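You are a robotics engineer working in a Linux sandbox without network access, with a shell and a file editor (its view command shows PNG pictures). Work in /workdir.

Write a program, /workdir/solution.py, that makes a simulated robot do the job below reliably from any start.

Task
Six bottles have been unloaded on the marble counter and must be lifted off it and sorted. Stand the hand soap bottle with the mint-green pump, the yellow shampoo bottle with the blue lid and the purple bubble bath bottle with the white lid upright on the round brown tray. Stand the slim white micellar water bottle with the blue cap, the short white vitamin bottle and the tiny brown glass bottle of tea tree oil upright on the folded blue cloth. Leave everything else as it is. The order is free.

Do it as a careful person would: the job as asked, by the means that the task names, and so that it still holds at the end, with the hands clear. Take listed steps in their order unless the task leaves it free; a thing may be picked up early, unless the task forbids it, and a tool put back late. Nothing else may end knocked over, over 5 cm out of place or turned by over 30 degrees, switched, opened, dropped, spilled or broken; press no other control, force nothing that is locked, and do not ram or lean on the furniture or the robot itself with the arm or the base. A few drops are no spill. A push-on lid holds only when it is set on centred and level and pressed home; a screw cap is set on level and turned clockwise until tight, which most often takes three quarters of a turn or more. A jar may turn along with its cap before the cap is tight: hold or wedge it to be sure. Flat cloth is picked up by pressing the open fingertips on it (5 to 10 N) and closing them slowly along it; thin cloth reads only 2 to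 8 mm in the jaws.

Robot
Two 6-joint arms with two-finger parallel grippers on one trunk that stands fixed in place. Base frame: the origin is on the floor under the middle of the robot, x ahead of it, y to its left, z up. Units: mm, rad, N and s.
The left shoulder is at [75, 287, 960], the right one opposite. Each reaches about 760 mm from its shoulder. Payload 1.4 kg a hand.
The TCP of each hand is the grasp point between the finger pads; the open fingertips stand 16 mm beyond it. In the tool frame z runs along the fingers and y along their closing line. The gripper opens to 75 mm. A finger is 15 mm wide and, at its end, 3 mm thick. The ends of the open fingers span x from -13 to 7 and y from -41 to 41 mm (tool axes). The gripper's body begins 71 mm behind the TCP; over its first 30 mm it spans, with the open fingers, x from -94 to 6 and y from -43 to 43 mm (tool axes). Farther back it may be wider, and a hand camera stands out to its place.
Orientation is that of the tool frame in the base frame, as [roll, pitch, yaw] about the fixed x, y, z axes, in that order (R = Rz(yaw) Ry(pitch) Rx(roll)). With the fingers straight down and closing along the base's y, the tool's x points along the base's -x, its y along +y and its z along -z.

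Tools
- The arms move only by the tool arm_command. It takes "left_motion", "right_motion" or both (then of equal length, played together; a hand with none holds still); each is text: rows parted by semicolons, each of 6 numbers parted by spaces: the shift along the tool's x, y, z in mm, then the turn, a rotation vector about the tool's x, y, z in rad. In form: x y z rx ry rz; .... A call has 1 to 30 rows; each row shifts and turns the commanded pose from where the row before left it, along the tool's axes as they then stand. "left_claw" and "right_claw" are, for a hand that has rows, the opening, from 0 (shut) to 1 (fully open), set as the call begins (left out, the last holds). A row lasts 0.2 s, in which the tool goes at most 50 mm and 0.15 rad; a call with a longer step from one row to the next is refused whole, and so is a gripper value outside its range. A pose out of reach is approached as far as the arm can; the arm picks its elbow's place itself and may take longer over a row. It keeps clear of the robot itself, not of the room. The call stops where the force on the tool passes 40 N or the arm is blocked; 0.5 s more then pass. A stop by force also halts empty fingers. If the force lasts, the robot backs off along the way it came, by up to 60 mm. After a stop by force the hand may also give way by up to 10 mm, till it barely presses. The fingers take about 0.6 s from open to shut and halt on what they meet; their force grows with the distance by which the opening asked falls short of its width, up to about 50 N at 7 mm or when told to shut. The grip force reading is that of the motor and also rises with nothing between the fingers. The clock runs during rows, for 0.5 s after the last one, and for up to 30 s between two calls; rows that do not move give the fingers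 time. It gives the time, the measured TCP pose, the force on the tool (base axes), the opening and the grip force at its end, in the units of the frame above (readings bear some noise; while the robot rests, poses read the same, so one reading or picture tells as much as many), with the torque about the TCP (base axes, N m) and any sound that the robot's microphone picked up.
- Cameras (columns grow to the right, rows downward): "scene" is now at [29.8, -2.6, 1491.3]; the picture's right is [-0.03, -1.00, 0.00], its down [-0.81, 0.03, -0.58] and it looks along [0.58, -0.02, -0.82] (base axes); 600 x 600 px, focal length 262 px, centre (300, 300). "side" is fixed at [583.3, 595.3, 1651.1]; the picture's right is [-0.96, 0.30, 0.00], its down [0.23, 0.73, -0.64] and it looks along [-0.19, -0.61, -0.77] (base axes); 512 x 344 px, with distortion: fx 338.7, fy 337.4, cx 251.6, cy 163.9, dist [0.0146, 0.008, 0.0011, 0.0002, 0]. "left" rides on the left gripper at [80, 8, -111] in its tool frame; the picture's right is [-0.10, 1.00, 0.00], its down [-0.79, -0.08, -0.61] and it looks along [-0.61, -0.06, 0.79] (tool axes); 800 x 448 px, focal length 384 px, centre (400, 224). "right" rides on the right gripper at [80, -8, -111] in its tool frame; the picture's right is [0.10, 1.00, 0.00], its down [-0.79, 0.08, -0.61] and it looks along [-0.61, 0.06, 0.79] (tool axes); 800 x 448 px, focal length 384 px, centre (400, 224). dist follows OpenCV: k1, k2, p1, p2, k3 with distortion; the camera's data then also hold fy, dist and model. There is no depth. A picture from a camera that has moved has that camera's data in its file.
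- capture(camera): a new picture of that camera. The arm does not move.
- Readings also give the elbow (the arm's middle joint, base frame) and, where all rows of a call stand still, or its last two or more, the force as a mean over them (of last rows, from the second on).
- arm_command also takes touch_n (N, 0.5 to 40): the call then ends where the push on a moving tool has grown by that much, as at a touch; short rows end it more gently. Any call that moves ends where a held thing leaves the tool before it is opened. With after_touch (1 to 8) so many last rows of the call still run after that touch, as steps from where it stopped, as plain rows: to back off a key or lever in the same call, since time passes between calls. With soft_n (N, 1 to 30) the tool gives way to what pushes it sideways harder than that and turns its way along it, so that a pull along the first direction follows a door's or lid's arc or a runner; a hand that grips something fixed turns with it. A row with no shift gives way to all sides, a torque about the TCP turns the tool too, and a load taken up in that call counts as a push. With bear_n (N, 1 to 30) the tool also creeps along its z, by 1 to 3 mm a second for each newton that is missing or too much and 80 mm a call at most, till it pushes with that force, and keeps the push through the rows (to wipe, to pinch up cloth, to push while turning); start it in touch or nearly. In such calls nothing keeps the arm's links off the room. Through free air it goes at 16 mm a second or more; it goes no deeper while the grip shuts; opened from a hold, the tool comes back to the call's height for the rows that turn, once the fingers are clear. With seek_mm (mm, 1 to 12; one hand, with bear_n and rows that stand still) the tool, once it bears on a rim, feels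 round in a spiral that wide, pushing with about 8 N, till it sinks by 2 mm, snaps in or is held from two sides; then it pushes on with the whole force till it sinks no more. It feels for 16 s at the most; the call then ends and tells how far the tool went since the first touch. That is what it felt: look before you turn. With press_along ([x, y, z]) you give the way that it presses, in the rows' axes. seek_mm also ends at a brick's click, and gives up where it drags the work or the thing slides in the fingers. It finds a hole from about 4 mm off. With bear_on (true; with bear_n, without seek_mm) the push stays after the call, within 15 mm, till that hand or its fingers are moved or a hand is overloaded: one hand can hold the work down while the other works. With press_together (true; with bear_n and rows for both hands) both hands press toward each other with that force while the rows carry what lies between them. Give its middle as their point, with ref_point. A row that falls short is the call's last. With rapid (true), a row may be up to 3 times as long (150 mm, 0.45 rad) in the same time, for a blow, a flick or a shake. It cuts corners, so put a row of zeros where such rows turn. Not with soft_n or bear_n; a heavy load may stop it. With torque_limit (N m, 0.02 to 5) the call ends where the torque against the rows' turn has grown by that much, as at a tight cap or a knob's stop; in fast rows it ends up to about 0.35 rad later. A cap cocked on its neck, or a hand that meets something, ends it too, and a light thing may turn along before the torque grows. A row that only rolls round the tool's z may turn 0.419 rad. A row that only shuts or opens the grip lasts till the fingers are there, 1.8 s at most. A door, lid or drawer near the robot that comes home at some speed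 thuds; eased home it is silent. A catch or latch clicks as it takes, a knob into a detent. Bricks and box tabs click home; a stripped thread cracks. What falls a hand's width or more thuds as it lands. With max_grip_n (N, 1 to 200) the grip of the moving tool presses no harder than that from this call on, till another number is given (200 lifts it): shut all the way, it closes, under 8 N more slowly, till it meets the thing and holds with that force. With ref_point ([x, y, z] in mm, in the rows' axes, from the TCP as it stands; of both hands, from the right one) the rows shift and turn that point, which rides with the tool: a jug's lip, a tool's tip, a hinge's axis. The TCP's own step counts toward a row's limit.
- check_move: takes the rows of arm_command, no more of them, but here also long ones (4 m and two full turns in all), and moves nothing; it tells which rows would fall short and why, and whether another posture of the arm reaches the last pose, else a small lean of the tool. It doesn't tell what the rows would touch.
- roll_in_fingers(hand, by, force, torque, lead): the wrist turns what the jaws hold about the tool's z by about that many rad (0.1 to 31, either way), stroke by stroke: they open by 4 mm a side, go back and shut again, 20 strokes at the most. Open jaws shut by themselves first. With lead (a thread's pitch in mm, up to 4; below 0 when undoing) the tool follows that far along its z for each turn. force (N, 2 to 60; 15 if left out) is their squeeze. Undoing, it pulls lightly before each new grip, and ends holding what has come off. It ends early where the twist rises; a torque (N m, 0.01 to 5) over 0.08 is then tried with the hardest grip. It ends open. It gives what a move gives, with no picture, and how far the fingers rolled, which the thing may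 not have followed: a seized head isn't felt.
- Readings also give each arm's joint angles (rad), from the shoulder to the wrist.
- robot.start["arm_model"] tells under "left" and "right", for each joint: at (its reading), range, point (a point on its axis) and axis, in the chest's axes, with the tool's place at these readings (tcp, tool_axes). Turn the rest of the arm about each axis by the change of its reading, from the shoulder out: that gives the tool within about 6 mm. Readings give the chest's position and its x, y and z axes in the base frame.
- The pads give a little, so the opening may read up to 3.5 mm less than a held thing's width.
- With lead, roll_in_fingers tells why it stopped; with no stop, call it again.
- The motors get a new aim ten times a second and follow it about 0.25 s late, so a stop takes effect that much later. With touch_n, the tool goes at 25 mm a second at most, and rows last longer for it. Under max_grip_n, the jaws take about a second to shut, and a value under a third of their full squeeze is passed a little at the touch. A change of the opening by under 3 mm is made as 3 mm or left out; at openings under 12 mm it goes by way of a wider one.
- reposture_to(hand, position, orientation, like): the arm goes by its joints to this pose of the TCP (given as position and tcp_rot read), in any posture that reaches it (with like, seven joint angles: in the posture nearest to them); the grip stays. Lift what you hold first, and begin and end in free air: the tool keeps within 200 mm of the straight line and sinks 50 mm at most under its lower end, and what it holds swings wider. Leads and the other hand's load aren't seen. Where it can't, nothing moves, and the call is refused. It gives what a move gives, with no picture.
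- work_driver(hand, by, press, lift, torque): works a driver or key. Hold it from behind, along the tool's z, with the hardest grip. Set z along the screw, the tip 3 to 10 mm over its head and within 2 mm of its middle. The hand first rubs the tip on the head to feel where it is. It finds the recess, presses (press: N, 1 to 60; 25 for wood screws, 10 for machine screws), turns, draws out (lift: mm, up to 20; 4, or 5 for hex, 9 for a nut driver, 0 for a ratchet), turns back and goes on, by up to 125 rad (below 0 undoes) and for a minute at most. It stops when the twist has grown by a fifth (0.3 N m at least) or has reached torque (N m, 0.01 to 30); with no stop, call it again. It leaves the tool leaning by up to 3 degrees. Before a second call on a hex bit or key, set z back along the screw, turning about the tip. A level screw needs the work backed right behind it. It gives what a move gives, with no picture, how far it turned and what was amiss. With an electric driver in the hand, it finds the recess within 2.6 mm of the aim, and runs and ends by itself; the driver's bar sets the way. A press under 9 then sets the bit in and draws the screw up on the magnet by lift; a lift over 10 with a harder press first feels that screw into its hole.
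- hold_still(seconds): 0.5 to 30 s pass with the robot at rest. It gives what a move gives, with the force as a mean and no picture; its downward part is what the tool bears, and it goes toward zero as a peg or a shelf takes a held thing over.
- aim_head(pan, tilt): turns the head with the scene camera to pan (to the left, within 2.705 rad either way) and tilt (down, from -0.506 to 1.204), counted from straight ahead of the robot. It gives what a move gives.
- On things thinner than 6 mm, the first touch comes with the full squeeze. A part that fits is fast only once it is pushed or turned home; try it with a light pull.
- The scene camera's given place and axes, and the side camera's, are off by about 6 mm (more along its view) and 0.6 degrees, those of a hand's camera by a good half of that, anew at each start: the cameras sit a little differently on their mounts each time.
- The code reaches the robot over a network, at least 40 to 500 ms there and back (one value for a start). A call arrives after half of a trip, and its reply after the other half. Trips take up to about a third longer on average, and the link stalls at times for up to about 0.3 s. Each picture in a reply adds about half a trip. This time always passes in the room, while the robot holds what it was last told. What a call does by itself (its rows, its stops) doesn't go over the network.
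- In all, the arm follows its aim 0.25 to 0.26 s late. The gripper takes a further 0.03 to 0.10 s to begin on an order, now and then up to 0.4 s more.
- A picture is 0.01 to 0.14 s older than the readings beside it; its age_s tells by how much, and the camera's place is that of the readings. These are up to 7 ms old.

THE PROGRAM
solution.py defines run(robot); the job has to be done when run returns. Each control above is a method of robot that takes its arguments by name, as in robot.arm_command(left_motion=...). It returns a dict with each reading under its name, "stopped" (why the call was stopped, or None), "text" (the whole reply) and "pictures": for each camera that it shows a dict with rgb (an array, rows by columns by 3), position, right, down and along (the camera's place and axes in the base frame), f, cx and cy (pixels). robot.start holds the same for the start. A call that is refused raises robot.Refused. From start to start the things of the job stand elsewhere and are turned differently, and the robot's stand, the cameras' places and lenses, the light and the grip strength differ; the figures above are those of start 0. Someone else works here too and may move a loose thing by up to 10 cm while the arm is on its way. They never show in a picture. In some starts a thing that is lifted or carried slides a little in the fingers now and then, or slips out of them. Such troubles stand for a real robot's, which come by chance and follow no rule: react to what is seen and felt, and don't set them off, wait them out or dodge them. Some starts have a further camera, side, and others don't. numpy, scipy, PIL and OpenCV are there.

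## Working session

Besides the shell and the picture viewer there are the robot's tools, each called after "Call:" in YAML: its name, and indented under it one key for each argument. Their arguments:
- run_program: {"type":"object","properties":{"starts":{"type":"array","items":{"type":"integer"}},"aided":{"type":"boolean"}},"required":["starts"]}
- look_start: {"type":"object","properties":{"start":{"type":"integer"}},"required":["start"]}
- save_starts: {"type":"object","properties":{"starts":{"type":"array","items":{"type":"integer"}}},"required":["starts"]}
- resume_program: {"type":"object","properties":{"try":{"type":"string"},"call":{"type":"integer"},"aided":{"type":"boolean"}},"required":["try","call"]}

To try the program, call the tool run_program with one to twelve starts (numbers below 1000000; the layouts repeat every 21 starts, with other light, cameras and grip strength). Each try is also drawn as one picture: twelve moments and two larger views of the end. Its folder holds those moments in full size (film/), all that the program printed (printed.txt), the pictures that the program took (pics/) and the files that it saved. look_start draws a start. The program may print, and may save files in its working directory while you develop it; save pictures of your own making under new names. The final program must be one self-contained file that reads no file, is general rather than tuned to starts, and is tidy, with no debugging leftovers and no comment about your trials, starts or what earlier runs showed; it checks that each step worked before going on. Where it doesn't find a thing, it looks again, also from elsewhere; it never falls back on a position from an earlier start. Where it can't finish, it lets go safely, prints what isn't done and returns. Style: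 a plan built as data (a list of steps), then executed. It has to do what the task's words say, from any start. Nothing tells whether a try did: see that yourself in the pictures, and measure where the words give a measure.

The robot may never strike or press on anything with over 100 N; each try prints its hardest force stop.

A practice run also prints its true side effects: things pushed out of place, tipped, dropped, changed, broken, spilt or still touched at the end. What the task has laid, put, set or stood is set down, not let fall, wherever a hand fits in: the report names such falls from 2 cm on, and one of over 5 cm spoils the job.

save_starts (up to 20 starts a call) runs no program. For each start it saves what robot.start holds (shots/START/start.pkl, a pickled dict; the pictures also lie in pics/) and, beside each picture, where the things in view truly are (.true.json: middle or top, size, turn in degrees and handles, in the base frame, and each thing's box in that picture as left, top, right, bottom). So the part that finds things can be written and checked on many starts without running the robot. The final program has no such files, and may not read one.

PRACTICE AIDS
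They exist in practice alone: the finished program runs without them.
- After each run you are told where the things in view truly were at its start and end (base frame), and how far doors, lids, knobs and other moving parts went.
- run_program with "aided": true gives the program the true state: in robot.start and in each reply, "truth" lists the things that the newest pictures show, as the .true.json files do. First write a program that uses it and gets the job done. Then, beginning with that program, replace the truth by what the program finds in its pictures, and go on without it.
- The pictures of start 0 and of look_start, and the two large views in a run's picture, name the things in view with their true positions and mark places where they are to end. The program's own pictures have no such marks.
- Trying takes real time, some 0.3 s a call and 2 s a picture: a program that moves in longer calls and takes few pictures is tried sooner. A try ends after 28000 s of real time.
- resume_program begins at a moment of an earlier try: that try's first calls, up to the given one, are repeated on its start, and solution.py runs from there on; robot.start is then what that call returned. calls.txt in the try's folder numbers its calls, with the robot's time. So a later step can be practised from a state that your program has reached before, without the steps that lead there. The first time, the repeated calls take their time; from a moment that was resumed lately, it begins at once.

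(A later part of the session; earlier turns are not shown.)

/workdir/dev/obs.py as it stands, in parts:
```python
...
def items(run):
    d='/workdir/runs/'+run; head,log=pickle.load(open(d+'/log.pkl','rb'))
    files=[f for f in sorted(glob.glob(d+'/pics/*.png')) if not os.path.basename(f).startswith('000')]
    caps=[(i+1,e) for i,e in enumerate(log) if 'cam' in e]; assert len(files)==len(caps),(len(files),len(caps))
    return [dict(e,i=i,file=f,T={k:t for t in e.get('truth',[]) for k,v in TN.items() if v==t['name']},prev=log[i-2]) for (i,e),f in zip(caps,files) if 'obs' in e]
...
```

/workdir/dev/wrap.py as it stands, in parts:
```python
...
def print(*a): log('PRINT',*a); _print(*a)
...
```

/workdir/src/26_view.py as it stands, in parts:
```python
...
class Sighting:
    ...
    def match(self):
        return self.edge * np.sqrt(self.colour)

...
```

```bash
cd /workdir && cat src/50_job.py; cat dev/wrap.py; cat dev/movetest.py; cat dev/summ.py
```

```text
# --------------------------------------------------------------------------
# The steps of the job
# --------------------------------------------------------------------------

SLIDE_LIMIT = 9.0       # a bottle that has slid farther in the jaws is gripped anew
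MAX_GRIPS, MAX_ROUNDS = 5, 14


class Job:
    """The robot, what it knows, and the steps that plans are made of. A step raises Trouble if it fails."""

    def __init__(self, robot):
        self.robot, self.world = robot, World()
        self.arms = {side: Arm(robot, side, self.world) for side in ARM_BASE}
        self.arm = self.arms['left']    # the one at work
        self.transfer = None
        self.between_fingers = None
        self.grips = dict.fromkeys(BOTTLES, 0)

    def execute(self, plan):
        """Run the steps of a plan until one fails; tells whether all were done."""
        for step in plan:
            try:
                step.action(self, step.subject)
            except Trouble as trouble:
                print(f'{step} failed: {trouble}')
                self.let_go()
                return False
        return True

    # What is known

    def feet(self):
        return {name: self.world.foot(name) for name in self.world.poses}

    def lost(self):
        return [name for name in SHAPES if not self.world.knows(name)]

    def in_place(self, bottle):
        return self.world.knows(bottle.name) and self.world.knows(bottle.goal) and on_goal(bottle, self.feet())

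    def undone(self):
        return [bottle for bottle in BOTTLES.values() if not self.in_place(bottle)]

    def movable(self):
        return [bottle for bottle in BOTTLES.values() if self.grips[bottle.name] < MAX_GRIPS
                and self.world.knows(bottle.name) and self.world.knows(bottle.goal)]

    def need(self, *names):
        for name in names:
            if not self.world.knows(name):
                raise Trouble(f'the {name} is not where it was')

    def grasp(self, bottle):
        """The planned grasp, at the place where the bottle was last seen."""
        self.need(bottle.name)
        planned = self.transfer.grasp
        grasp = holding(bottle, self.world.foot(bottle.name), *planned[3:])
        if stance_gap(grasp, planned) > 20:
            raise Trouble('the bottle has moved')
        return grasp

    # Looking

    def travel(self, side, stance):
        """Take an empty hand to a stance by a clear way, with the other arm parked."""
        if side != self.arm.side:
            self.travel(self.arm.side, PARK[self.arm.side])
            self.arm = self.arms[side]
        if stance_gap(self.arm.aim, stance) > 1:
            self.arm.move(self.clear_route(stance)[1:], opening=MAX_OPENING)

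    def clear_route(self, stance):
        margin, path = Room(self.feet()).route(self.arm.side, self.arm.aim, stance)
        if margin < TIGHT:
            raise Trouble('there is no clear way')
        return path

    def survey_from(self, lookout):
        self.travel(lookout.side, lookout.stance)
        self.arm.look()

    def search_from(self, lookout):
        if self.lost():
            self.survey_from(lookout)

    def search_from_above(self, camera):
        if self.lost():
            self.park(self.arm.side)
            picture = self.robot.capture(camera=camera)['pictures'][camera]
            self.world.observe(camera, picture, camera_pose(picture), (np.zeros(3), np.eye(3)))

    def inspect(self, goal):
        """Look at a goal until each bottle that should stand on it has been seen."""
        unseen = {bottle.name for bottle in BOTTLES.values() if bottle.goal == goal.name and self.in_place(bottle)}
        for aside in (0.0, 0.35, -0.35):
            if unseen:
                self.travel(goal.side, overlook(goal.side, self.world.foot(goal.name), aside))
                self.arm.look()
                unseen -= set(self.world.seen)
        self.world.missed |= unseen & set(self.world.poses)

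    def park(self, side):
        self.travel(side, PARK[side])

    # Moving a bottle

    def size_up(self, transfer):
        """Look at a bottle from above and settle how to take it."""
        bottle = transfer.bottle
        self.need(bottle.name)
        self.travel(bottle.side, overlook(bottle.side, self.world.foot(bottle.name)))
        self.arm.look()
        self.need(bottle.name, bottle.goal)
        self.transfer = plan_transfer(bottle, self.feet(), transfer.offset)
        if self.transfer is None:
            raise Trouble('there is no room to move it')

    def approach(self, bottle):
        """Come to face a bottle, with looks on the way in case something is moved."""
        path = self.clear_route(facing(bottle, self.grasp(bottle)))
        while path:
            if Room(self.feet()).margin(bottle.side, path) < TIGHT:
                raise Trouble('something is in the way')
            part, path = split(path, max(60, 0.45 * lengths_along(path)[-1]))
            self.arm.move(part[1:])
            self.arm.look()
            self.grasp(bottle)

    def grip(self, bottle):
        arm = self.arm
        self.grips[bottle.name] += 1
        self.between_fingers = bottle
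        arm.move([shifted(arm.side, self.grasp(bottle), -45, 8)], 20)
        arm.settle()
        arm.look()
        grasp = self.grasp(bottle)
        if bottle.name not in self.world.seen or grasp_gap(Room(self.feet(), bottle.name), bottle, grasp) < TIGHT:
            raise Trouble('the bottle is hidden or hemmed in')
        arm.nudge(grasp)
        arm.settle()
        arm.jaws(0, rows=3)
        if abs(arm.opening - bottle.grip_width) > 8:
            raise Trouble(f'the jaws shut to {arm.opening:.0f} mm')
        foot, axes = relative(arm.pose(), self.world.poses.pop(bottle.name))
        arm.load = Load(bottle, (foot - [0, (foot + bottle.grip_z * axes[:, 2])[1], 0], axes))
        arm.look()

    def check_load(self, bottle):
        """Look at the load. If it has slid, give it up for a new grip, or else make up for it in height."""
        arm, before = self.arm, self.arm.load.grip_z
        if arm.opening < 10:
            raise Trouble('the bottle has slipped out')
        arm.look()
        slid = arm.load.slide > SLIDE_LIMIT or abs(arm.opening - bottle.grip_width) > 8
        if slid and self.ground_below(bottle) == COUNTER_Z:
            raise Trouble('the bottle has slid in the jaws')
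        if arm.load.grip_z > before + 2:
            arm.move([shifted(arm.side, arm.aim, up=arm.load.grip_z - before)], 12)

    def ground_below(self, bottle):
        """The height at which the load could be stood where it is; None if it is uneven or cramped there."""
        aim, room = self.arm.aim, Room(self.feet())
        floors = self.world.floor_at(aim[:3] + (bottle.radius + 15) * level(np.arange(0, 6.3, 0.4)))
        place = holding(bottle, [*aim[:2], floors[0]], *aim[3:])
        gap = min(place_gap(room, bottle, place), room.gap(bottle.side, [place], bottle.grip_width, bottle))
        return floors[0] if np.ptp(floors) == 0 and gap >= TIGHT else None

    def lift(self, bottle):
        self.arm.shift_load(bottle.weight)
        self.arm.move([carrying(bottle, self.arm.aim)], 12)
        self.check_load(bottle)

    def carry(self, bottle):
        """Take the load to above its place in stages, with a look after each."""
        arm, path, spot = self.arm, None, np.zeros(3)
        for _ in range(20):
            self.need(bottle.goal)
            room, hang = Room(self.feet()), np.array([0, 0, arm.load.grip_z - bottle.grip_z, 0, 0])
            new_spot = self.world.foot(bottle.goal) + self.transfer.offset
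            if np.linalg.norm(new_spot - spot) > 8 or path and room.margin(arm.side, path, arm.opening, bottle) < TIGHT:
                spot = new_spot
                gap, place = best_stance(place_gap, room, bottle, spot, arm.aim[4])
                margin, path = room.route(arm.side, arm.aim - hang, carrying(bottle, place), arm.opening, bottle)
                if min(gap, margin) < TIGHT:
                    raise Trouble('there is no clear way to its place')
            if not path:
                return
            part, path = split(path, 80)
            arm.move([stance + hang for stance in part[1:]], 20)
            arm.settle(3.0, tries=2)
            self.check_load(bottle)
        raise Trouble('its place keeps changing')

    def set_down(self, bottle):
        self.arm.touch_down(self.world.floor_at(self.arm.aim[:3]))
        self.release(bottle)

    def release(self, bottle):
        arm = self.arm
        if arm.load:
            self.world.put(bottle.name, composed(arm.pose(), arm.load.pose), 6)
            arm.load = None
            arm.shift_load(0.0)
        arm.jaws(arm.opening + 7)
        arm.jaws(max(arm.opening, release_opening(bottle)))

    def back_off(self, bottle):
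        self.between_fingers = None
        self.arm.move([leaving(bottle, self.arm.aim)], 15)
        self.arm.look()

    def withdraw(self, bottle):
        self.back_off(bottle)
        if not self.in_place(bottle):
            raise Trouble('the bottle does not stand in its place')

    def put_back(self, bottle):
        """Lower the load where it is if the ground is even there, or else where it came from."""
        arm = self.arm
        if self.ground_below(bottle) is None:
            hang = np.array([0, 0, arm.load.grip_z - bottle.grip_z, 0, 0])
            start = carrying(bottle, self.transfer.grasp)
            margin, path = Room(self.feet()).route(arm.side, arm.aim - hang, start, arm.opening, bottle)
            if margin >= TIGHT:
                arm.move([stance + hang for stance in path[1:]], 20)
        arm.touch_down(self.world.floor_at(arm.aim[:3]))

    def let_go(self):
        """Free the hand safely after a failed step."""
        bottle = self.between_fingers
        if bottle is None:
            return
        if self.arm.load and self.arm.opening > 10:
            with suppress(Trouble):
                self.put_back(bottle)
        for action in (self.release, self.back_off):
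            with suppress(Trouble):
                action(bottle)


# --------------------------------------------------------------------------
# The plans
# --------------------------------------------------------------------------

@dataclass(frozen=True)
class Lookout:
    """A place above all bottles from which a hand's camera sees a part of the counter."""
    side: str
    heading: float
    distance: float = 240.0
    pitch: float = 19.0

    @property
    def name(self):
        return f'{self.side} hand'

    @property
    def stance(self):
        return stance_at(self.side, self.heading, self.distance, 1072, np.radians(self.pitch))


@dataclass(frozen=True)
class Step:
    action: Callable
    subject: object

    def __str__(self):
        return f"{self.action.__name__.replace('_', ' ')} ({getattr(self.subject, 'name', self.subject)})"


SURVEY = [Step(Job.survey_from, Lookout(side, heading))
          for side, headings in (('left', (-0.5, -0.15, 0.3)), ('right', (-0.1, 0.25, 0.6))) for heading in headings]

SEARCH = [Step(Job.search_from, Lookout(side, heading, distance, pitch))
          for distance, pitch in ((350, 22), (240, 19), (260, 36))
          for side, headings in (('right', (-0.25, 0.1, 0.45, 0.8)), ('left', (-0.75, -0.35, 0.05, 0.45)))
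          for heading in headings] + [Step(Job.search_from_above, 'scene')]

HANDLING = (Job.approach, Job.grip, Job.lift, Job.carry, Job.set_down, Job.withdraw)


def sorting_plan(transfers):
    """Make these transfers one after the other, then look over both goals."""
    steps = []
    for transfer in transfers:
        steps += [Step(Job.size_up, transfer), *(Step(action, transfer.bottle) for action in HANDLING)]
    return steps + [Step(Job.inspect, goal) for goal in GOALS.values()]


def run(robot):
    job, idle_rounds = Job(robot), 0
    try:
        job.execute(SURVEY)
        for _ in range(MAX_ROUNDS):
            job.execute(SEARCH)
            transfers = plan_transfers(job.movable(), job.feet())
            idle_rounds += not transfers
            if job.execute(sorting_plan(transfers)) and not job.undone() or idle_rounds == 2:
                break
    finally:
        job.let_go()
        job.execute([Step(Job.park, job.arm.side)])
    for bottle in job.undone():
        print(f'Not done: the {bottle.name} bottle does not stand on the {bottle.goal}.')
    if not job.undone():
        print('All six bottles stand in their places.')


# ---- dev wrapper
import pickle,time,traceback
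_out=open('out.txt','w'); _print=print
def log(*a): _out.write(' '.join(str(x) for x in a)+'\n'); _out.flush()
def print(*a): log('PRINT',*a); _print(*a)
np.set_printoptions(precision=1,suppress=True,linewidth=200)
TN={'soap':'hand soap bottle','shampoo':'junior shampoo bottle','bubble':'bubble bath bottle','micellar':'micellar water bottle','vitamin':'pill bottle','oil':'oil dropper bottle','tray':'round tray','cloth':'folded cleaning cloth'}
class Spy:
    def __init__(s,robot): s.r=robot; s.Refused=robot.Refused; s.log=[]; s.T={}; s.tag=''; s.job=None; s.fresh=set(); s.upd(robot.start); s.start=s.strip(robot.start); s.last=s.start; s.head=dict(s.start,pictures={c:{a:b for a,b in p.items() if a!='rgb'} for c,p in s.start['pictures'].items()},truth=robot.start.get('truth'))
    def strip(s,r): return {k:v for k,v in r.items() if k!='truth'}
    def upd(s,r):
        s.fresh=set()
        for t in r.get('truth',[]):
            n=next((k for k,v in TN.items() if v==t['name']),t['name'])
            if 'centre' not in t:
                if n!='tray': continue
                t=dict(t,centre=[*t['top'][:2],812.],foot_top_z=[800.,824.])
            o=s.T.get(n); held=s.job and (s.job.between_fingers and s.job.between_fingers.name==n or s.tag.endswith('(%s)'%n) and s.tag.startswith(('withdraw','set down')))
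            if o and n not in('lid','pump collar','soap pump') and 'flip' not in n and not held and np.linalg.norm(np.array(o['centre'])-t['centre'])>6: log('   MOVED',len(s.log),n,o['centre'],t['centre'],t.get('tilt'),'at',s.tag,s.last['left_position'],s.last['right_position'])
            s.T[n]=t; s.fresh.add(n)
    def arm_command(s,**k):
        r=s.r.arm_command(**k); s.last=s.strip(r); s.log.append(dict(s.last,args=k,tag=s.tag))
        extra=[l for l in r['text'].split('\n') if not l.startswith(('left','right','chest','time','head'))]
        if extra: log('   TEXT',len(s.log),extra)
        return s.last
    def hold_still(s,**k):
        s.last=s.strip(s.r.hold_still(**k)); log('   PRINT hold still',len(s.log)); return s.last
    def capture(s,camera):
        r=s.r.capture(camera=camera); q=dict(r); q['tag']=s.tag; q['cam']=camera
        q['pictures']={c:{a:b for a,b in p.items() if a!='rgb'} for c,p in r['pictures'].items()}; s.log.append(q); s.upd(r); return s.strip(r)
S=None
_observe=World.observe
def observe(W,camera,picture,read,mount,opening=None,load=None):
    before=pickle.dumps((dict(W.__dict__,seen={}),load and (load.bottle.name,load.gripped,load.slide))); t0=time.process_time()
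    r=_observe(W,camera,picture,read,mount,opening,load); dt=time.process_time()-t0
    S.log[-1]['obs']=dict(before=before,read=read,mount=mount,opening=opening)
    def one(n):
        if n not in W.poses: return n[:3]+'?'
        e='%.0f'%np.linalg.norm(W.foot(n)[:2]-S.T[n]['centre'][:2]) if n in S.T else ''
        return n[:3]+('!' if n in W.missed else '=' if n in W.seen else '~')+e
    x=''; b=S.job.between_fingers or S.job.transfer and S.job.transfer.bottle
    if b and b.name in W.seen: x+=' m%.2f/%.2f'%(W.seen[b.name].edge,W.seen[b.name].colour)
    if load:
        n=load.bottle.name; p=composed(S.job.arm.pose(),load.pose); x+=' tip %.0f like %.2f slide %.1f open %.1f foot %.0f'%(np.degrees(load.tip),load.likeness,load.slide,opening,p[0][2]-800)
        if n in S.T: x+=' true %.0f tilt %s dxy %s'%(S.T[n]['foot_top_z'][0]-800,S.T[n]['tilt'],p[0][:2]-S.T[n]['centre'][:2])
    log('%3d %-22s %.1fs'%(len(S.log),S.tag,dt),' '.join(one(n) for n in SHAPES)+x); return r
World.observe=observe
_execute=Job.execute
def execute(job,plan):
    S.job=job
    def tagged(step):
        def f(j,x): S.tag=str(step); return step.action(j,x)
        f.__name__=step.action.__name__; return Step(f,step.subject)
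    return _execute(job,[tagged(s) for s in plan])
Job.execute=execute
_touch=Arm.touch_down
def touch(a,floor):
    c=floor+a.load.grip_z; n=len(S.log); _touch(a,floor); log('    down in',len(S.log)-n,'at %.1f'%(a.stance()[2]-c),'force',a.reading[a.side+'_contact_force'])
Arm.touch_down=touch
_run=run
def run(robot):
    global S; S=Spy(robot)
    try: _run(S)
    except Exception: log(traceback.format_exc()); raise
    finally:
        pickle.dump((S.head,S.log),open('log.pkl','wb'))
        log('END',len(S.log),'calls, time',S.last['time'],' '.join('%s %.0f/%s'%(n[:3],np.linalg.norm(np.subtract(S.T[n]['centre'],S.T[b.goal]['centre'])[:2]),S.T[n]['tilt']) for n,b in BOTTLES.items() if n in S.T))
"""shift the belief of a thing and see whether one picture recovers it"""
exec(open('/workdir/dev/obs.py').read())
import collections
rng=np.random.default_rng(int(sys.argv[1])); C=collections.defaultdict(collections.Counter)
for run in sys.argv[2:]:
  its=items(run)
  for k,e in enumerate(its):
    kind=e['tag'].split(' (')[0]; b=e['tag'].split('(')[1][:-1]
    if kind not in('size up','approach','grip','carry') or rng.random()>.4: continue
    W,pic,l=restore(e); o=e['obs']
    if kind=='grip' and l: continue
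    n=BOTTLES[b].goal if kind=='carry' or kind=='size up' and rng.random()<.4 else b
    load=l and Load(BOTTLES[l[0]],l[1]); true=W.foot(n).copy(); d=rng.uniform(15,100)*level(rng.uniform(0,6.3))
    if any(np.linalg.norm((true+d-W.foot(m))[:2])<SHAPES[n].radius+SHAPES[m].radius for m in W.poses if m!=n and (m in BOTTLES)==(n in BOTTLES)): continue
    W.poses[n]=(true+d,W.poses[n][1]); others={m:W.foot(m).copy() for m in W.poses if m!=n}; err0=W.errors[e['cam']].copy(); f0=W.true_pose(e['cam'],o['read'])
    W.observe(e['cam'],pic,o['read'],o['mount'],o['opening'],load); f1=W.true_pose(e['cam'],o['read'])
    err=np.linalg.norm((W.foot(n)-true)[:2]) if n in W.poses else -1
    res='missed' if not W.knows(n) else 'unseen' if n not in W.seen else 'found' if err<(9 if n in BOTTLES else 15) else 'WRONG'
    harm=[m for m in others if not W.knows(m) or np.linalg.norm(W.foot(m)-others[m])>15]
    C[kind+(' goal' if n in GOALS else '')][res]+=1
    if res=='WRONG' or harm or np.linalg.norm(f1[0]-f0[0])>7 or res=='unseen' and n in BOTTLES: print(run,e['i'],e['tag'],n,d[:2],res,'%.0f'%err,harm,'hand %.0f'%np.linalg.norm(f1[0]-f0[0]),flush=True)
for k,v in C.items(): print(k,dict(v))
"""anomalies in runs: summ.py run_prefix"""
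import sys,glob,re
for d in sorted(glob.glob('/workdir/runs/%s*'%sys.argv[1])):
    print('==',d.split('/')[-1]); downs=[]
    for l in open(d+'/out.txt'):
        l=l.rstrip()
        if 'down in' in l: m=re.search(r'down in (\d+) at (\S+) force \[(.*)\]',l); downs.append('%s@%s/%.0f'%(m[1],m[2],float(m[3].split(',')[2]))); continue
        m=re.search(r'slide (\S+) open \S+ foot (\S+) true (\S+) tilt (\S+)',l)
        odd=m and (abs(float(m[1]))>4 or abs(float(m[2])-float(m[3]))>7 or float(m[4])>3 or float(m[3])<24 and 'grip' not in l or float(re.search(r'like (\S+)',l)[1])<.5)
        big=[x for x in re.findall(r'(\w\w\w[=~]\d+)',l) if int(x[4:])>15] if 'survey' not in l else []
        if odd or '!' in l or big or re.search('MOVED|PRINT [^A]|END|Trace|search',l): print(l[:230])
    print('  downs',' '.join(downs))
```

```bash
cd /workdir && export OMP_NUM_THREADS=1 OPENBLAS_NUM_THREADS=1 && cat dev/obs.py && cat dev/h1.py && python3 - <<'E'
import glob,re,collections
C=collections.defaultdict(collections.Counter)
G={'shampoo':'tra','bubble':'tra','soap':'tra','micellar':'clo','oil':'clo','vitamin':'clo'}
for d in sorted(glob.glob('runs/01[01]*')):
    L=[l for l in open(d+'/out.txt') if re.match(r'\s*\d+ \w',l)]
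    prev=None;k=0
    for i,l in enumerate(L):
        m=re.match(r'\s*\d+ ([a-z ]+) \((\w+)\)',l)
        if not m or m[2] not in G: continue
        tag=(m[1],m[2]); k=k+1 if tag==prev else 0; prev=tag
        last= i+1==len(L) or '%s (%s)'%tag not in L[i+1]
        key=m[1]+(' last' if last and m[1] in('carry','approach') else ' %d'%k if m[1] in('approach','grip') else '')
        C[key]['n']+=1
        C[key]['target']+= m[2][:3]+'=' in l
        C[key][G[m[2]]+'_n']+=1
        C[key][G[m[2]]]+= G[m[2]]+'=' in l
for k,v in C.items(): print(k,dict(v))
E
```

```text
"""load observed states of a run: exec this; items(run) -> list of dicts"""
import sys,pickle,glob,json,os,time
exec(''.join(open(f).read() for f in sorted(glob.glob('/workdir/src/*.py'))))
sys.path.insert(0,'/workdir'); from sheet import sheet
np.set_printoptions(precision=1,suppress=True,linewidth=200)
TN={'soap':'hand soap bottle','shampoo':'junior shampoo bottle','bubble':'bubble bath bottle','micellar':'micellar water bottle','vitamin':'pill bottle','oil':'oil dropper bottle','tray':'round tray','cloth':'folded cleaning cloth'}
def items(run):
    d='/workdir/runs/'+run; head,log=pickle.load(open(d+'/log.pkl','rb'))
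    files=[f for f in sorted(glob.glob(d+'/pics/*.png')) if not os.path.basename(f).startswith('000')]
    caps=[(i+1,e) for i,e in enumerate(log) if 'cam' in e]; assert len(files)==len(caps),(len(files),len(caps))
    return [dict(e,i=i,file=f,T={k:t for t in e.get('truth',[]) for k,v in TN.items() if v==t['name']},prev=log[i-2]) for (i,e),f in zip(caps,files) if 'obs' in e]
def restore(e):
    st,l=pickle.loads(e['obs']['before']); W=World(); W.__dict__.update(st)
    pic=dict(e['pictures'][e['cam']],rgb=cv2.imread(e['file'])[...,::-1].copy())
    return W,pic,l
def draw(view,name,pose,im,col):
    for p in view.contour(name,pose)[1]: cv2.circle(im,tuple(int(round(v)) for v in p),1,col,-1)
exec(open('/workdir/dev/obs.py').read())
ims=[]
for run,i in (a.split(':') for a in sys.argv[1:]):
  for e in items(run):
    if e['i']==int(i):
        W,pic,l=restore(e); o=e['obs']; load=l and Load(BOTTLES[l[0]],l[1]); before=dict(W.poses); im=cv2.imread(e['file'])
        f=W.true_pose(e['cam'],o['read']); v=View(pic,composed(f,o['mount']))
        for n in before: draw(v,n,before[n],im,(255,255,0))
        shot=W.observe(e['cam'],pic,o['read'],o['mount'],o['opening'],load); shot.refresh()
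        for n in W.seen: draw(shot.view,n,W.poses[n],im,(0,0,255))
        print(i,{n:'%.2f %.2f %.2f'%(s.edge,s.colour,s.share) for n,s in W.seen.items()},W.missed)
        ims.append(im)
sheet(ims,'/workdir/v/a.png')
size up {'n': 136, 'target': 136, 'tra_n': 69, 'tra': 69, 'clo_n': 67, 'clo': 67}
approach 0 {'n': 136, 'target': 135, 'tra_n': 69, 'tra': 69, 'clo_n': 67, 'clo': 62}
approach 1 {'n': 136, 'target': 136, 'tra_n': 69, 'tra': 50, 'clo_n': 67, 'clo': 5}
approach last {'n': 136, 'target': 136, 'tra_n': 69, 'tra': 20, 'clo_n': 67, 'clo': 0}
grip 0 {'n': 136, 'target': 136, 'tra_n': 69, 'tra': 15, 'clo_n': 67, 'clo': 0}
lift {'n': 137, 'target': 3, 'tra_n': 69, 'tra': 16, 'clo_n': 68, 'clo': 1}
carry {'n': 261, 'target': 0, 'tra_n': 139, 'tra': 0, 'clo_n': 122, 'clo': 57}
carry last {'n': 132, 'target': 0, 'tra_n': 66, 'tra': 0, 'clo_n': 66, 'clo': 55}
withdraw {'n': 132, 'target': 131, 'tra_n': 66, 'tra': 0, 'clo_n': 66, 'clo': 19}
approach 2 {'n': 3, 'target': 3, 'clo_n': 3, 'clo': 0}
grip 1 {'n': 75, 'target': 0, 'tra_n': 38, 'tra': 14, 'clo_n': 37, 'clo': 0}
```

```bash
cd /workdir && export OMP_NUM_THREADS=1 OPENBLAS_NUM_THREADS=1 && cat dev/mock.py | head -120; ls runs | tail -15
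```

```text
"""Offline mock: perfect perception, simple arm; tests the executive. usage: mock.py mode seeds..."""
import sys,pickle,time,os
exec(open('/workdir/t_plan.py').read().split("def check")[0].replace('[0-4]*','*'))
np.set_printoptions(precision=1,suppress=True,linewidth=200)
class Mock:
    class Refused(Exception): pass
    def __init__(s,seed,mode):
        s.rng=np.random.default_rng(seed); s.mode=mode; s.start=pickle.load(open('/workdir/shots/%d/start.pkl'%(seed%21),'rb')); s.F=layout(seed%21)
        s.cmd={k:(np.array(s.start[k+'_position'],float),Rotation.from_euler('xyz',s.start[k+'_tcp_rot']).as_matrix()) for k in ARM_BASE}; s.pose=dict(s.cmd)
        s.mount={k:relative(s.cmd[k],camera_pose(s.start['pictures'][k])) for k in ARM_BASE}; s.open=dict.fromkeys(ARM_BASE,75.); s.held=None; s.n=0; s.pics=0; s.least=99; s.moves=0; s.notes=[]
    def floor(s,p):
        for g in GOALS.values():
            if np.linalg.norm((p-s.F[g.name])[:2])<g.profile[0][1]: return 800+g.floor
        return 800
    def arm_command(s,**k):
        s.n+=1; side=[x for x in ARM_BASE if x+'_motion' in k][0]; stopped=None
        if side+'_claw' in k:
            w=75*k[side+'_claw']; p=s.pose[side][0]
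            if s.held and w>s.open[side]:
                n=s.held[0]; fall=s.F[n][2]-s.floor(s.F[n]); s.F[n][2]-=fall; s.held=None
                if fall>3: s.notes.append('fall %s %.0f'%(n,fall))
            if w==0:
                for n,b in BOTTLES.items():
                    if np.linalg.norm((s.F[n]-p)[:2])<12 and p[2]<s.F[n][2]+b.height: s.held=[n,s.F[n]-p]; w=b.grip_width
            s.open[side]=w
        for row in k[side+'_motion'].split(';'):
            v=np.array(row.split(),float); assert np.linalg.norm(v[:3])<=50 and np.linalg.norm(v[3:])<=.15
            s.cmd[side]=composed(s.cmd[side],(v[:3],turn(v[3:]))); p,R=s.cmd[side]
            if s.held: p=p+sag(side,p,R,BOTTLES[s.held[0]].weight)[0]*(s.job.arm.weight>0)
            if s.held:
                n=s.held[0]; lifted=s.F[n][2]>s.floor(s.F[n])+5
                if 's' in s.mode and lifted and s.rng.random()<.02: d=s.rng.uniform(3,18); s.held[1][2]-=d; s.notes.append('slide %s %.0f'%(n,d))
                p=np.array([*p[:2],max(p[2],s.floor(p+s.held[1])-s.held[1][2])]); s.F[n]=p+s.held[1]
                if 's' in s.mode and lifted and s.rng.random()<.01: s.F[n][2]=s.floor(s.F[n]); s.held=None; s.open[side]=0; stopped='left the tool'; s.cmd[side]=s.pose[side]=(p,R); s.notes.append('slip '+n); break
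            s.pose[side]=(p,R); assert posture(side,p,R)[0]>-1.3,(p,posture(side,p,R)[0])
            balls=hand_balls(max(s.open[side],0)); skip=s.job.between_fingers and s.job.between_fingers.name or s.job.transfer and s.job.transfer.bottle.name
            s.least=min(s.least,gap_to_posts((balls[:,:3]@R.T+p)[None],balls[:,3],Room(s.F,skip).tall)[0])
        if 'm' in s.mode and s.moves<2 and s.job.transfer and s.rng.random()<.01:
            b=s.job.transfer.bottle; n=b.goal if s.rng.random()<.3 and not any(s.floor(s.F[o])>800 for o in BOTTLES if BOTTLES[o].goal==b.goal) else b.name
            for _ in range(50):
                q=s.F[n]+s.rng.uniform(50,100)*level(s.rng.uniform(0,6.3))
                if not(s.job.between_fingers and n==b.name) and 375<q[0]<720 and q[1]>-490 and all(np.linalg.norm((q-f)[:2])>SHAPES[n].radius+SHAPES[o].radius+5 for o,f in s.F.items() if o!=n) and np.linalg.norm((q-s.pose[side][0])[:2])>90: s.F[n]=q; s.moves+=1; s.notes.append('moved '+n); break
        r={'stopped':stopped}
        for x in ARM_BASE: r.update({x+'_position':s.pose[x][0],x+'_tcp_rot':Rotation.from_matrix(s.pose[x][1]).as_euler('xyz'),x+'_opening':s.open[x]})
        return r
    def capture(s,camera):
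        s.pics+=1; p,R=composed(s.pose[camera],s.mount[camera]) if camera in s.pose else camera_pose(s.start['pictures']['scene'])
        return {'pictures':{camera:dict(position=p,right=R[:,0],down=R[:,1],along=R[:,2])}}
def observe(W,camera,picture,read,mount,opening=None,load=None):
    W.seen={}
    for n in reversed(list(M.F)):
        if load and n==load.bottle.name: load.slide=(composed(read,load.gripped)[0]-M.F[n])[2]; continue
        W.put(n,(M.F[n]+M.rng.normal(0,1.2,3),np.eye(3)),1); W.seen[n]=None
World.observe=observe; find_mount=lambda p,m,o:m
_init=Job.__init__
def init(j,r): _init(j,r); r.job=j
Job.__init__=init
_print=print
def print(x): M.notes.append(x.replace(' failed','').replace('the bottle ',''))
for seed in sys.argv[2:]:
    M=Mock(int(seed),sys.argv[1]); t0=time.time(); run(M)
    _print(seed,M.n,M.pics,'least %.0f'%M.least,'%.0fs'%(time.time()-t0),[int(np.linalg.norm((M.F[n]-M.F[b.goal])[:2])) for n,b in BOTTLES.items()],'; '.join(M.notes).replace('All six bottles stand in their places.','OK'),flush=True)
010_start19
010_start20
010_start9
011_start21
011_start22
011_start23
011_start24
011_start25
011_start26
011_start27
011_start28
011_start29
011_start30
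011_start31
011_start32
```

```bash
cd /workdir && export OMP_NUM_THREADS=1 OPENBLAS_NUM_THREADS=1 && grep -B1 "down in" runs/011_start22/out.txt | grep carry | cut -c1-120; python3 dev/h1.py $(grep -B1 "down in" runs/011_start22/out.txt | grep carry | awk '{print "011_start22:"$1}')
```

```text
 41 carry (vitamin)        0.2s sha~0 bub~1 soa~5 mic~4 oil~3 vit? tra~2 clo=4 tip 0 like 0.90 slide 0.0 open 50.8 foot 
 84 carry (bubble)         0.3s sha~2 bub? soa~13 mic~3 oil~3 vit=3 tra~1 clo~2 tip 0 like 0.84 slide 0.0 open 38.0 foot
135 carry (shampoo)        0.3s sha? bub=2 soa~7 mic~3 oil~3 vit~2 tra~2 clo~3 tip 0 like 0.81 slide 0.0 open 40.1 foot 
174 carry (soap)           0.2s sha~1 bub~1 soa? mic~2 oil~2 vit=1 tra~3 clo~3 tip 0 like 0.74 slide 0.0 open 62.5 foot 
219 carry (oil)            0.5s sha=1 bub=1 soa~4 mic~3 oil? vit=1 tra~1 clo=3 tip 0 like 0.84 slide 0.0 open 30.6 foot 
258 carry (micellar)       1.1s sha=4 bub=1 soa=6 mic? oil=1 vit=3 tra~3 clo=0 tip 2 like 0.51 slide 0.0 open 44.3 foot 
41 {'cloth': '0.99 0.89 0.33'} set()
84 {'vitamin': '0.93 0.93 0.40'} set()
135 {'bubble': '0.92 0.41 0.34'} set()
174 {'vitamin': '0.93 0.83 0.69'} set()
219 {'shampoo': '0.95 0.81 0.59', 'bubble': '0.93 0.89 0.84', 'vitamin': '0.94 0.81 0.88', 'cloth': '0.97 0.86 0.35'} set()
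258 {'shampoo': '0.94 0.79 0.84', 'bubble': '0.94 0.91 0.88', 'soap': '0.86 0.80 0.52', 'oil': '0.94 0.82 0.39', 'vitamin': '0.84 0.81 0.36', 'cloth': '0.99 0.83 0.26'} set()
```

View /workdir/v/a.png

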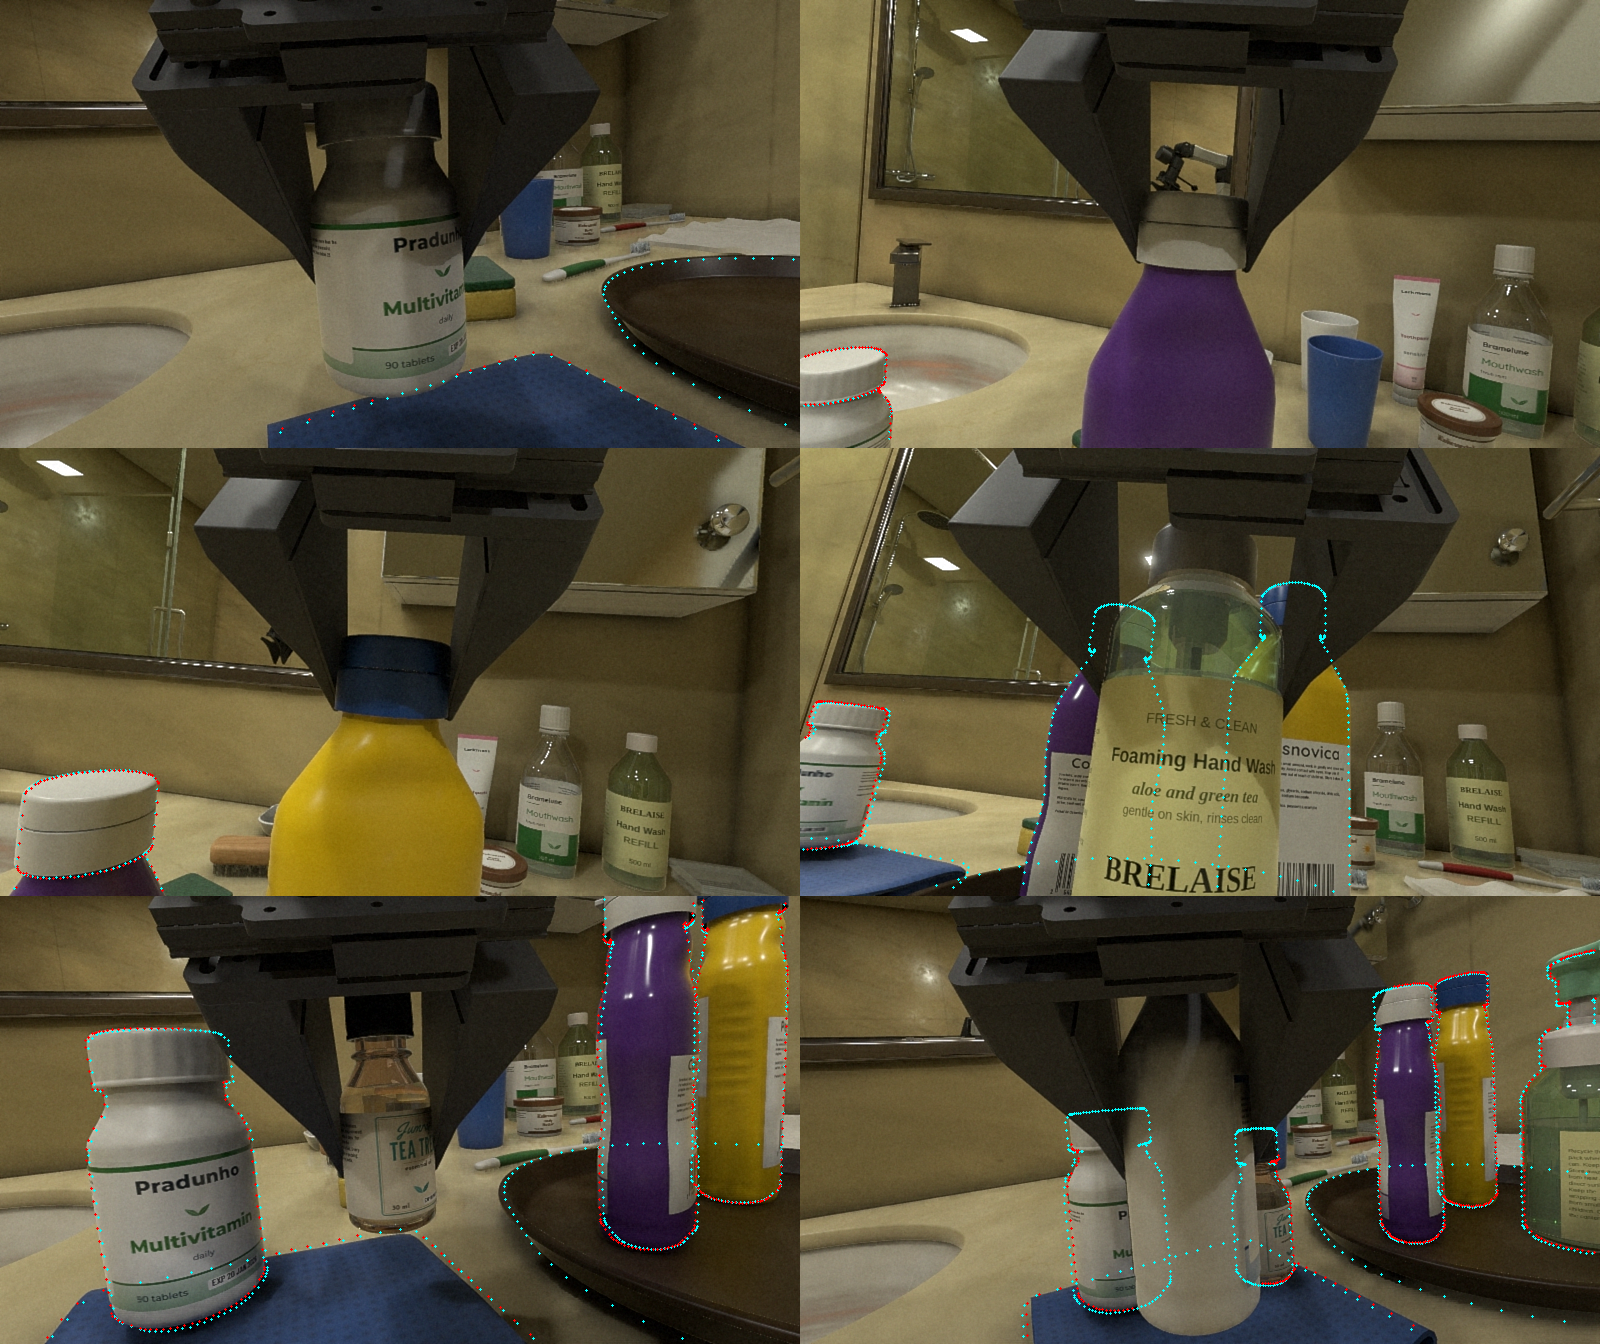

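```bash
cd /workdir && export OMP_NUM_THREADS=1 OPENBLAS_NUM_THREADS=1 && cp -r src src_v2 && python3 dev/summ.py 01 | grep downs | tr ' ' '\n' | grep @ | sed 's/.*@//;s/\/.*//' | sort -n | awk '{a[NR]=$1} END{print NR, a[1],a[2],a[3],a[int(NR/2)],a[NR-3],a[NR-2],a[NR-1],a[NR]}'; python3 dev/summ.py 011 | grep downs; (timeout 500 python3 dev/mock.py n 0 5 10 15 20; timeout 300 python3 dev/mock.py sm 1 2 3) 2>&1 | cut -c1-250
```

```text
0        
  downs 5@3.3/2 6@2.2/-0 9@-1.8/2 6@1.4/2 7@-1.2/2 7@1.0/2
  downs 6@2.3/1 8@0.4/1 6@1.4/2 9@-4.1/2 6@0.2/2 8@-1.0/1
  downs 7@2.0/-2 7@0.9/1 9@-2.7/-0 7@1.0/2 7@1.3/2 7@1.7/4
  downs 6@2.8/1 9@-1.5/-1 9@0.6/-0 9@-2.2/1 5@1.6/1 7@-0.4/3
  downs 8@5.2/2 7@1.6/2 10@-2.7/1 7@1.8/2 7@1.6/1 7@1.0/3
  downs 7@5.1/-0 7@3.8/2 8@-1.3/2 3@2.8/0 7@2.3/1 4@1.8/-0 7@1.6/3
  downs 8@2.6/1 7@2.2/1 9@-3.0/0 5@3.3/0 7@0.2/3 7@-0.3/1
  downs 5@3.7/2 6@1.9/3 9@-3.0/1 6@1.4/2 7@1.0/3 7@1.0/1
  downs 6@1.6/4 5@0.6/0 9@-0.5/3 9@-1.5/-1 9@-0.7/2 6@1.2/1
  downs 6@3.5/-1 8@0.7/-2 9@-1.6/1 6@1.5/1 7@-0.4/3 8@-1.1/5
  downs 6@2.5/1 7@1.2/1 7@0.2/0 9@-3.0/1 5@2.9/1 7@0.9/3
  downs 6@3.3/1 6@1.4/1 9@-1.7/-0 6@3.0/1 7@0.2/3 8@-0.9/2
0 178 75 least 23 4s [61, 61, 58, 45, 44, 45] OK
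5 178 75 least 12 4s [58, 59, 61, 45, 46, 44] OK
10 185 77 least 13 6s [58, 59, 62, 47, 44, 46] OK
15 185 78 least 14 5s [58, 61, 62, 47, 45, 44] OK
20 179 75 least 13 4s [60, 60, 58, 44, 46, 44] OK
1 226 97 least 25 9s [58, 61, 57, 45, 47, 50] slip shampoo; carry (shampoo): the right arm was stopped: left the tool; slip soap; lift (soap): the right arm was stopped: left the tool; slide soap 18; slide oil 16; slide oil 5; slide vitamin 9; carry 
2 232 98 least 17 16s [62, 60, 56, 45, 47, 49] slide shampoo 16; slide bubble 6; slide soap 5; slip soap; carry (soap): the right arm was stopped: left the tool; slide soap 4; slide soap 12; moved cloth; carry (oil): there is no clear way to its plac
3 197 86 least 24 9s [60, 61, 59, 47, 47, 47] slip soap; carry (soap): the right arm was stopped: left the tool; slide vitamin 7; slide vitamin 17; slip oil; carry (oil): the left arm was stopped: left the tool; slide oil 10; OKTraceback (most recent call last):
  File "/workdir/dev/summ.py", line 9, in <module>
    odd=m and (abs(float(m[1]))>4 or abs(float(m[2])-float(m[3]))>7 or float(m[4])>3 or float(m[3])<24 and 'grip' not in l or float(re.search(r'like (\S+)',l)[1])<.5)
                                                                                                                                    ~~~~~~~~~~~~~~~~~~~~~~~~~~^^^
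TypeError: 'NoneType' object is not subscriptable
```

```bash
cd /workdir && export OMP_NUM_THREADS=1 OPENBLAS_NUM_THREADS=1 && python3 - <<'E'
import glob,re
for d in sorted(glob.glob('runs/01[01]*')):
    for l in open(d+'/out.txt'):
        m=re.match(r'\s*\d+ (approach|withdraw) \((\w+)\)',l)
        if m and m[2][:3]+'=' not in l: print(d,l[:150])
E
```

```text
runs/011_start24 227 withdraw (oil)         2.8s sha~3 bub!2 soa~3 mic~0 oil!6 vit!2 tra~3 clo~4

runs/011_start29 203 approach (oil)         0.5s sha=1 bub=1 soa=0 mic=0 oil~1 vit~1 tra=4 clo~2
```

```bash
cd /workdir && export OMP_NUM_THREADS=1 OPENBLAS_NUM_THREADS=1 && grep -A4 -B3 "^203" runs/011_start29/out.txt | cut -c1-130; python3 dev/h1.py 011_start29:203 011_start29:205
```

```text
    down in 9 at -1.5 force [-0.8, -0.6, -0.8]
198 withdraw (soap)        0.5s sha=2 bub=3 soa=7 mic=1 oil~2 vit~3 tra~5 clo~3 m0.91/0.88
201 size up (oil)          0.7s sha=1 bub=1 soa=1 mic=1 oil=1 vit=1 tra=4 clo=2 m0.90/0.92
203 approach (oil)         0.5s sha=1 bub=1 soa=0 mic=0 oil~1 vit~1 tra=4 clo~2
205 approach (oil)         0.6s sha=1 bub=2 soa=1 mic=0 oil=1 vit=1 tra~4 clo~2 m0.99/0.93
207 approach (oil)         0.5s sha=2 bub~2 soa=1 mic~0 oil=0 vit=1 tra~4 clo~2 m0.93/0.74
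209 approach (oil)         0.4s sha~2 bub~2 soa=1 mic=0 oil=0 vit=1 tra~4 clo~2 m0.96/0.68
212 grip (oil)             0.5s sha~2 bub=1 soa=1 mic=1 oil=1 vit=1 tra~4 clo~2 m0.95/0.70
203 {'shampoo': '0.99 0.86 1.00', 'bubble': '0.97 0.86 0.57', 'soap': '0.88 0.89 1.00', 'micellar': '0.93 0.86 0.65', 'tray': '0.98 0.73 0.42'} set()
205 {'shampoo': '0.99 0.83 1.00', 'bubble': '0.95 0.75 0.24', 'soap': '0.94 0.89 0.56', 'micellar': '0.95 0.85 0.93', 'oil': '0.99 0.93 0.48', 'vitamin': '0.94 0.88 0.69'} set()
```

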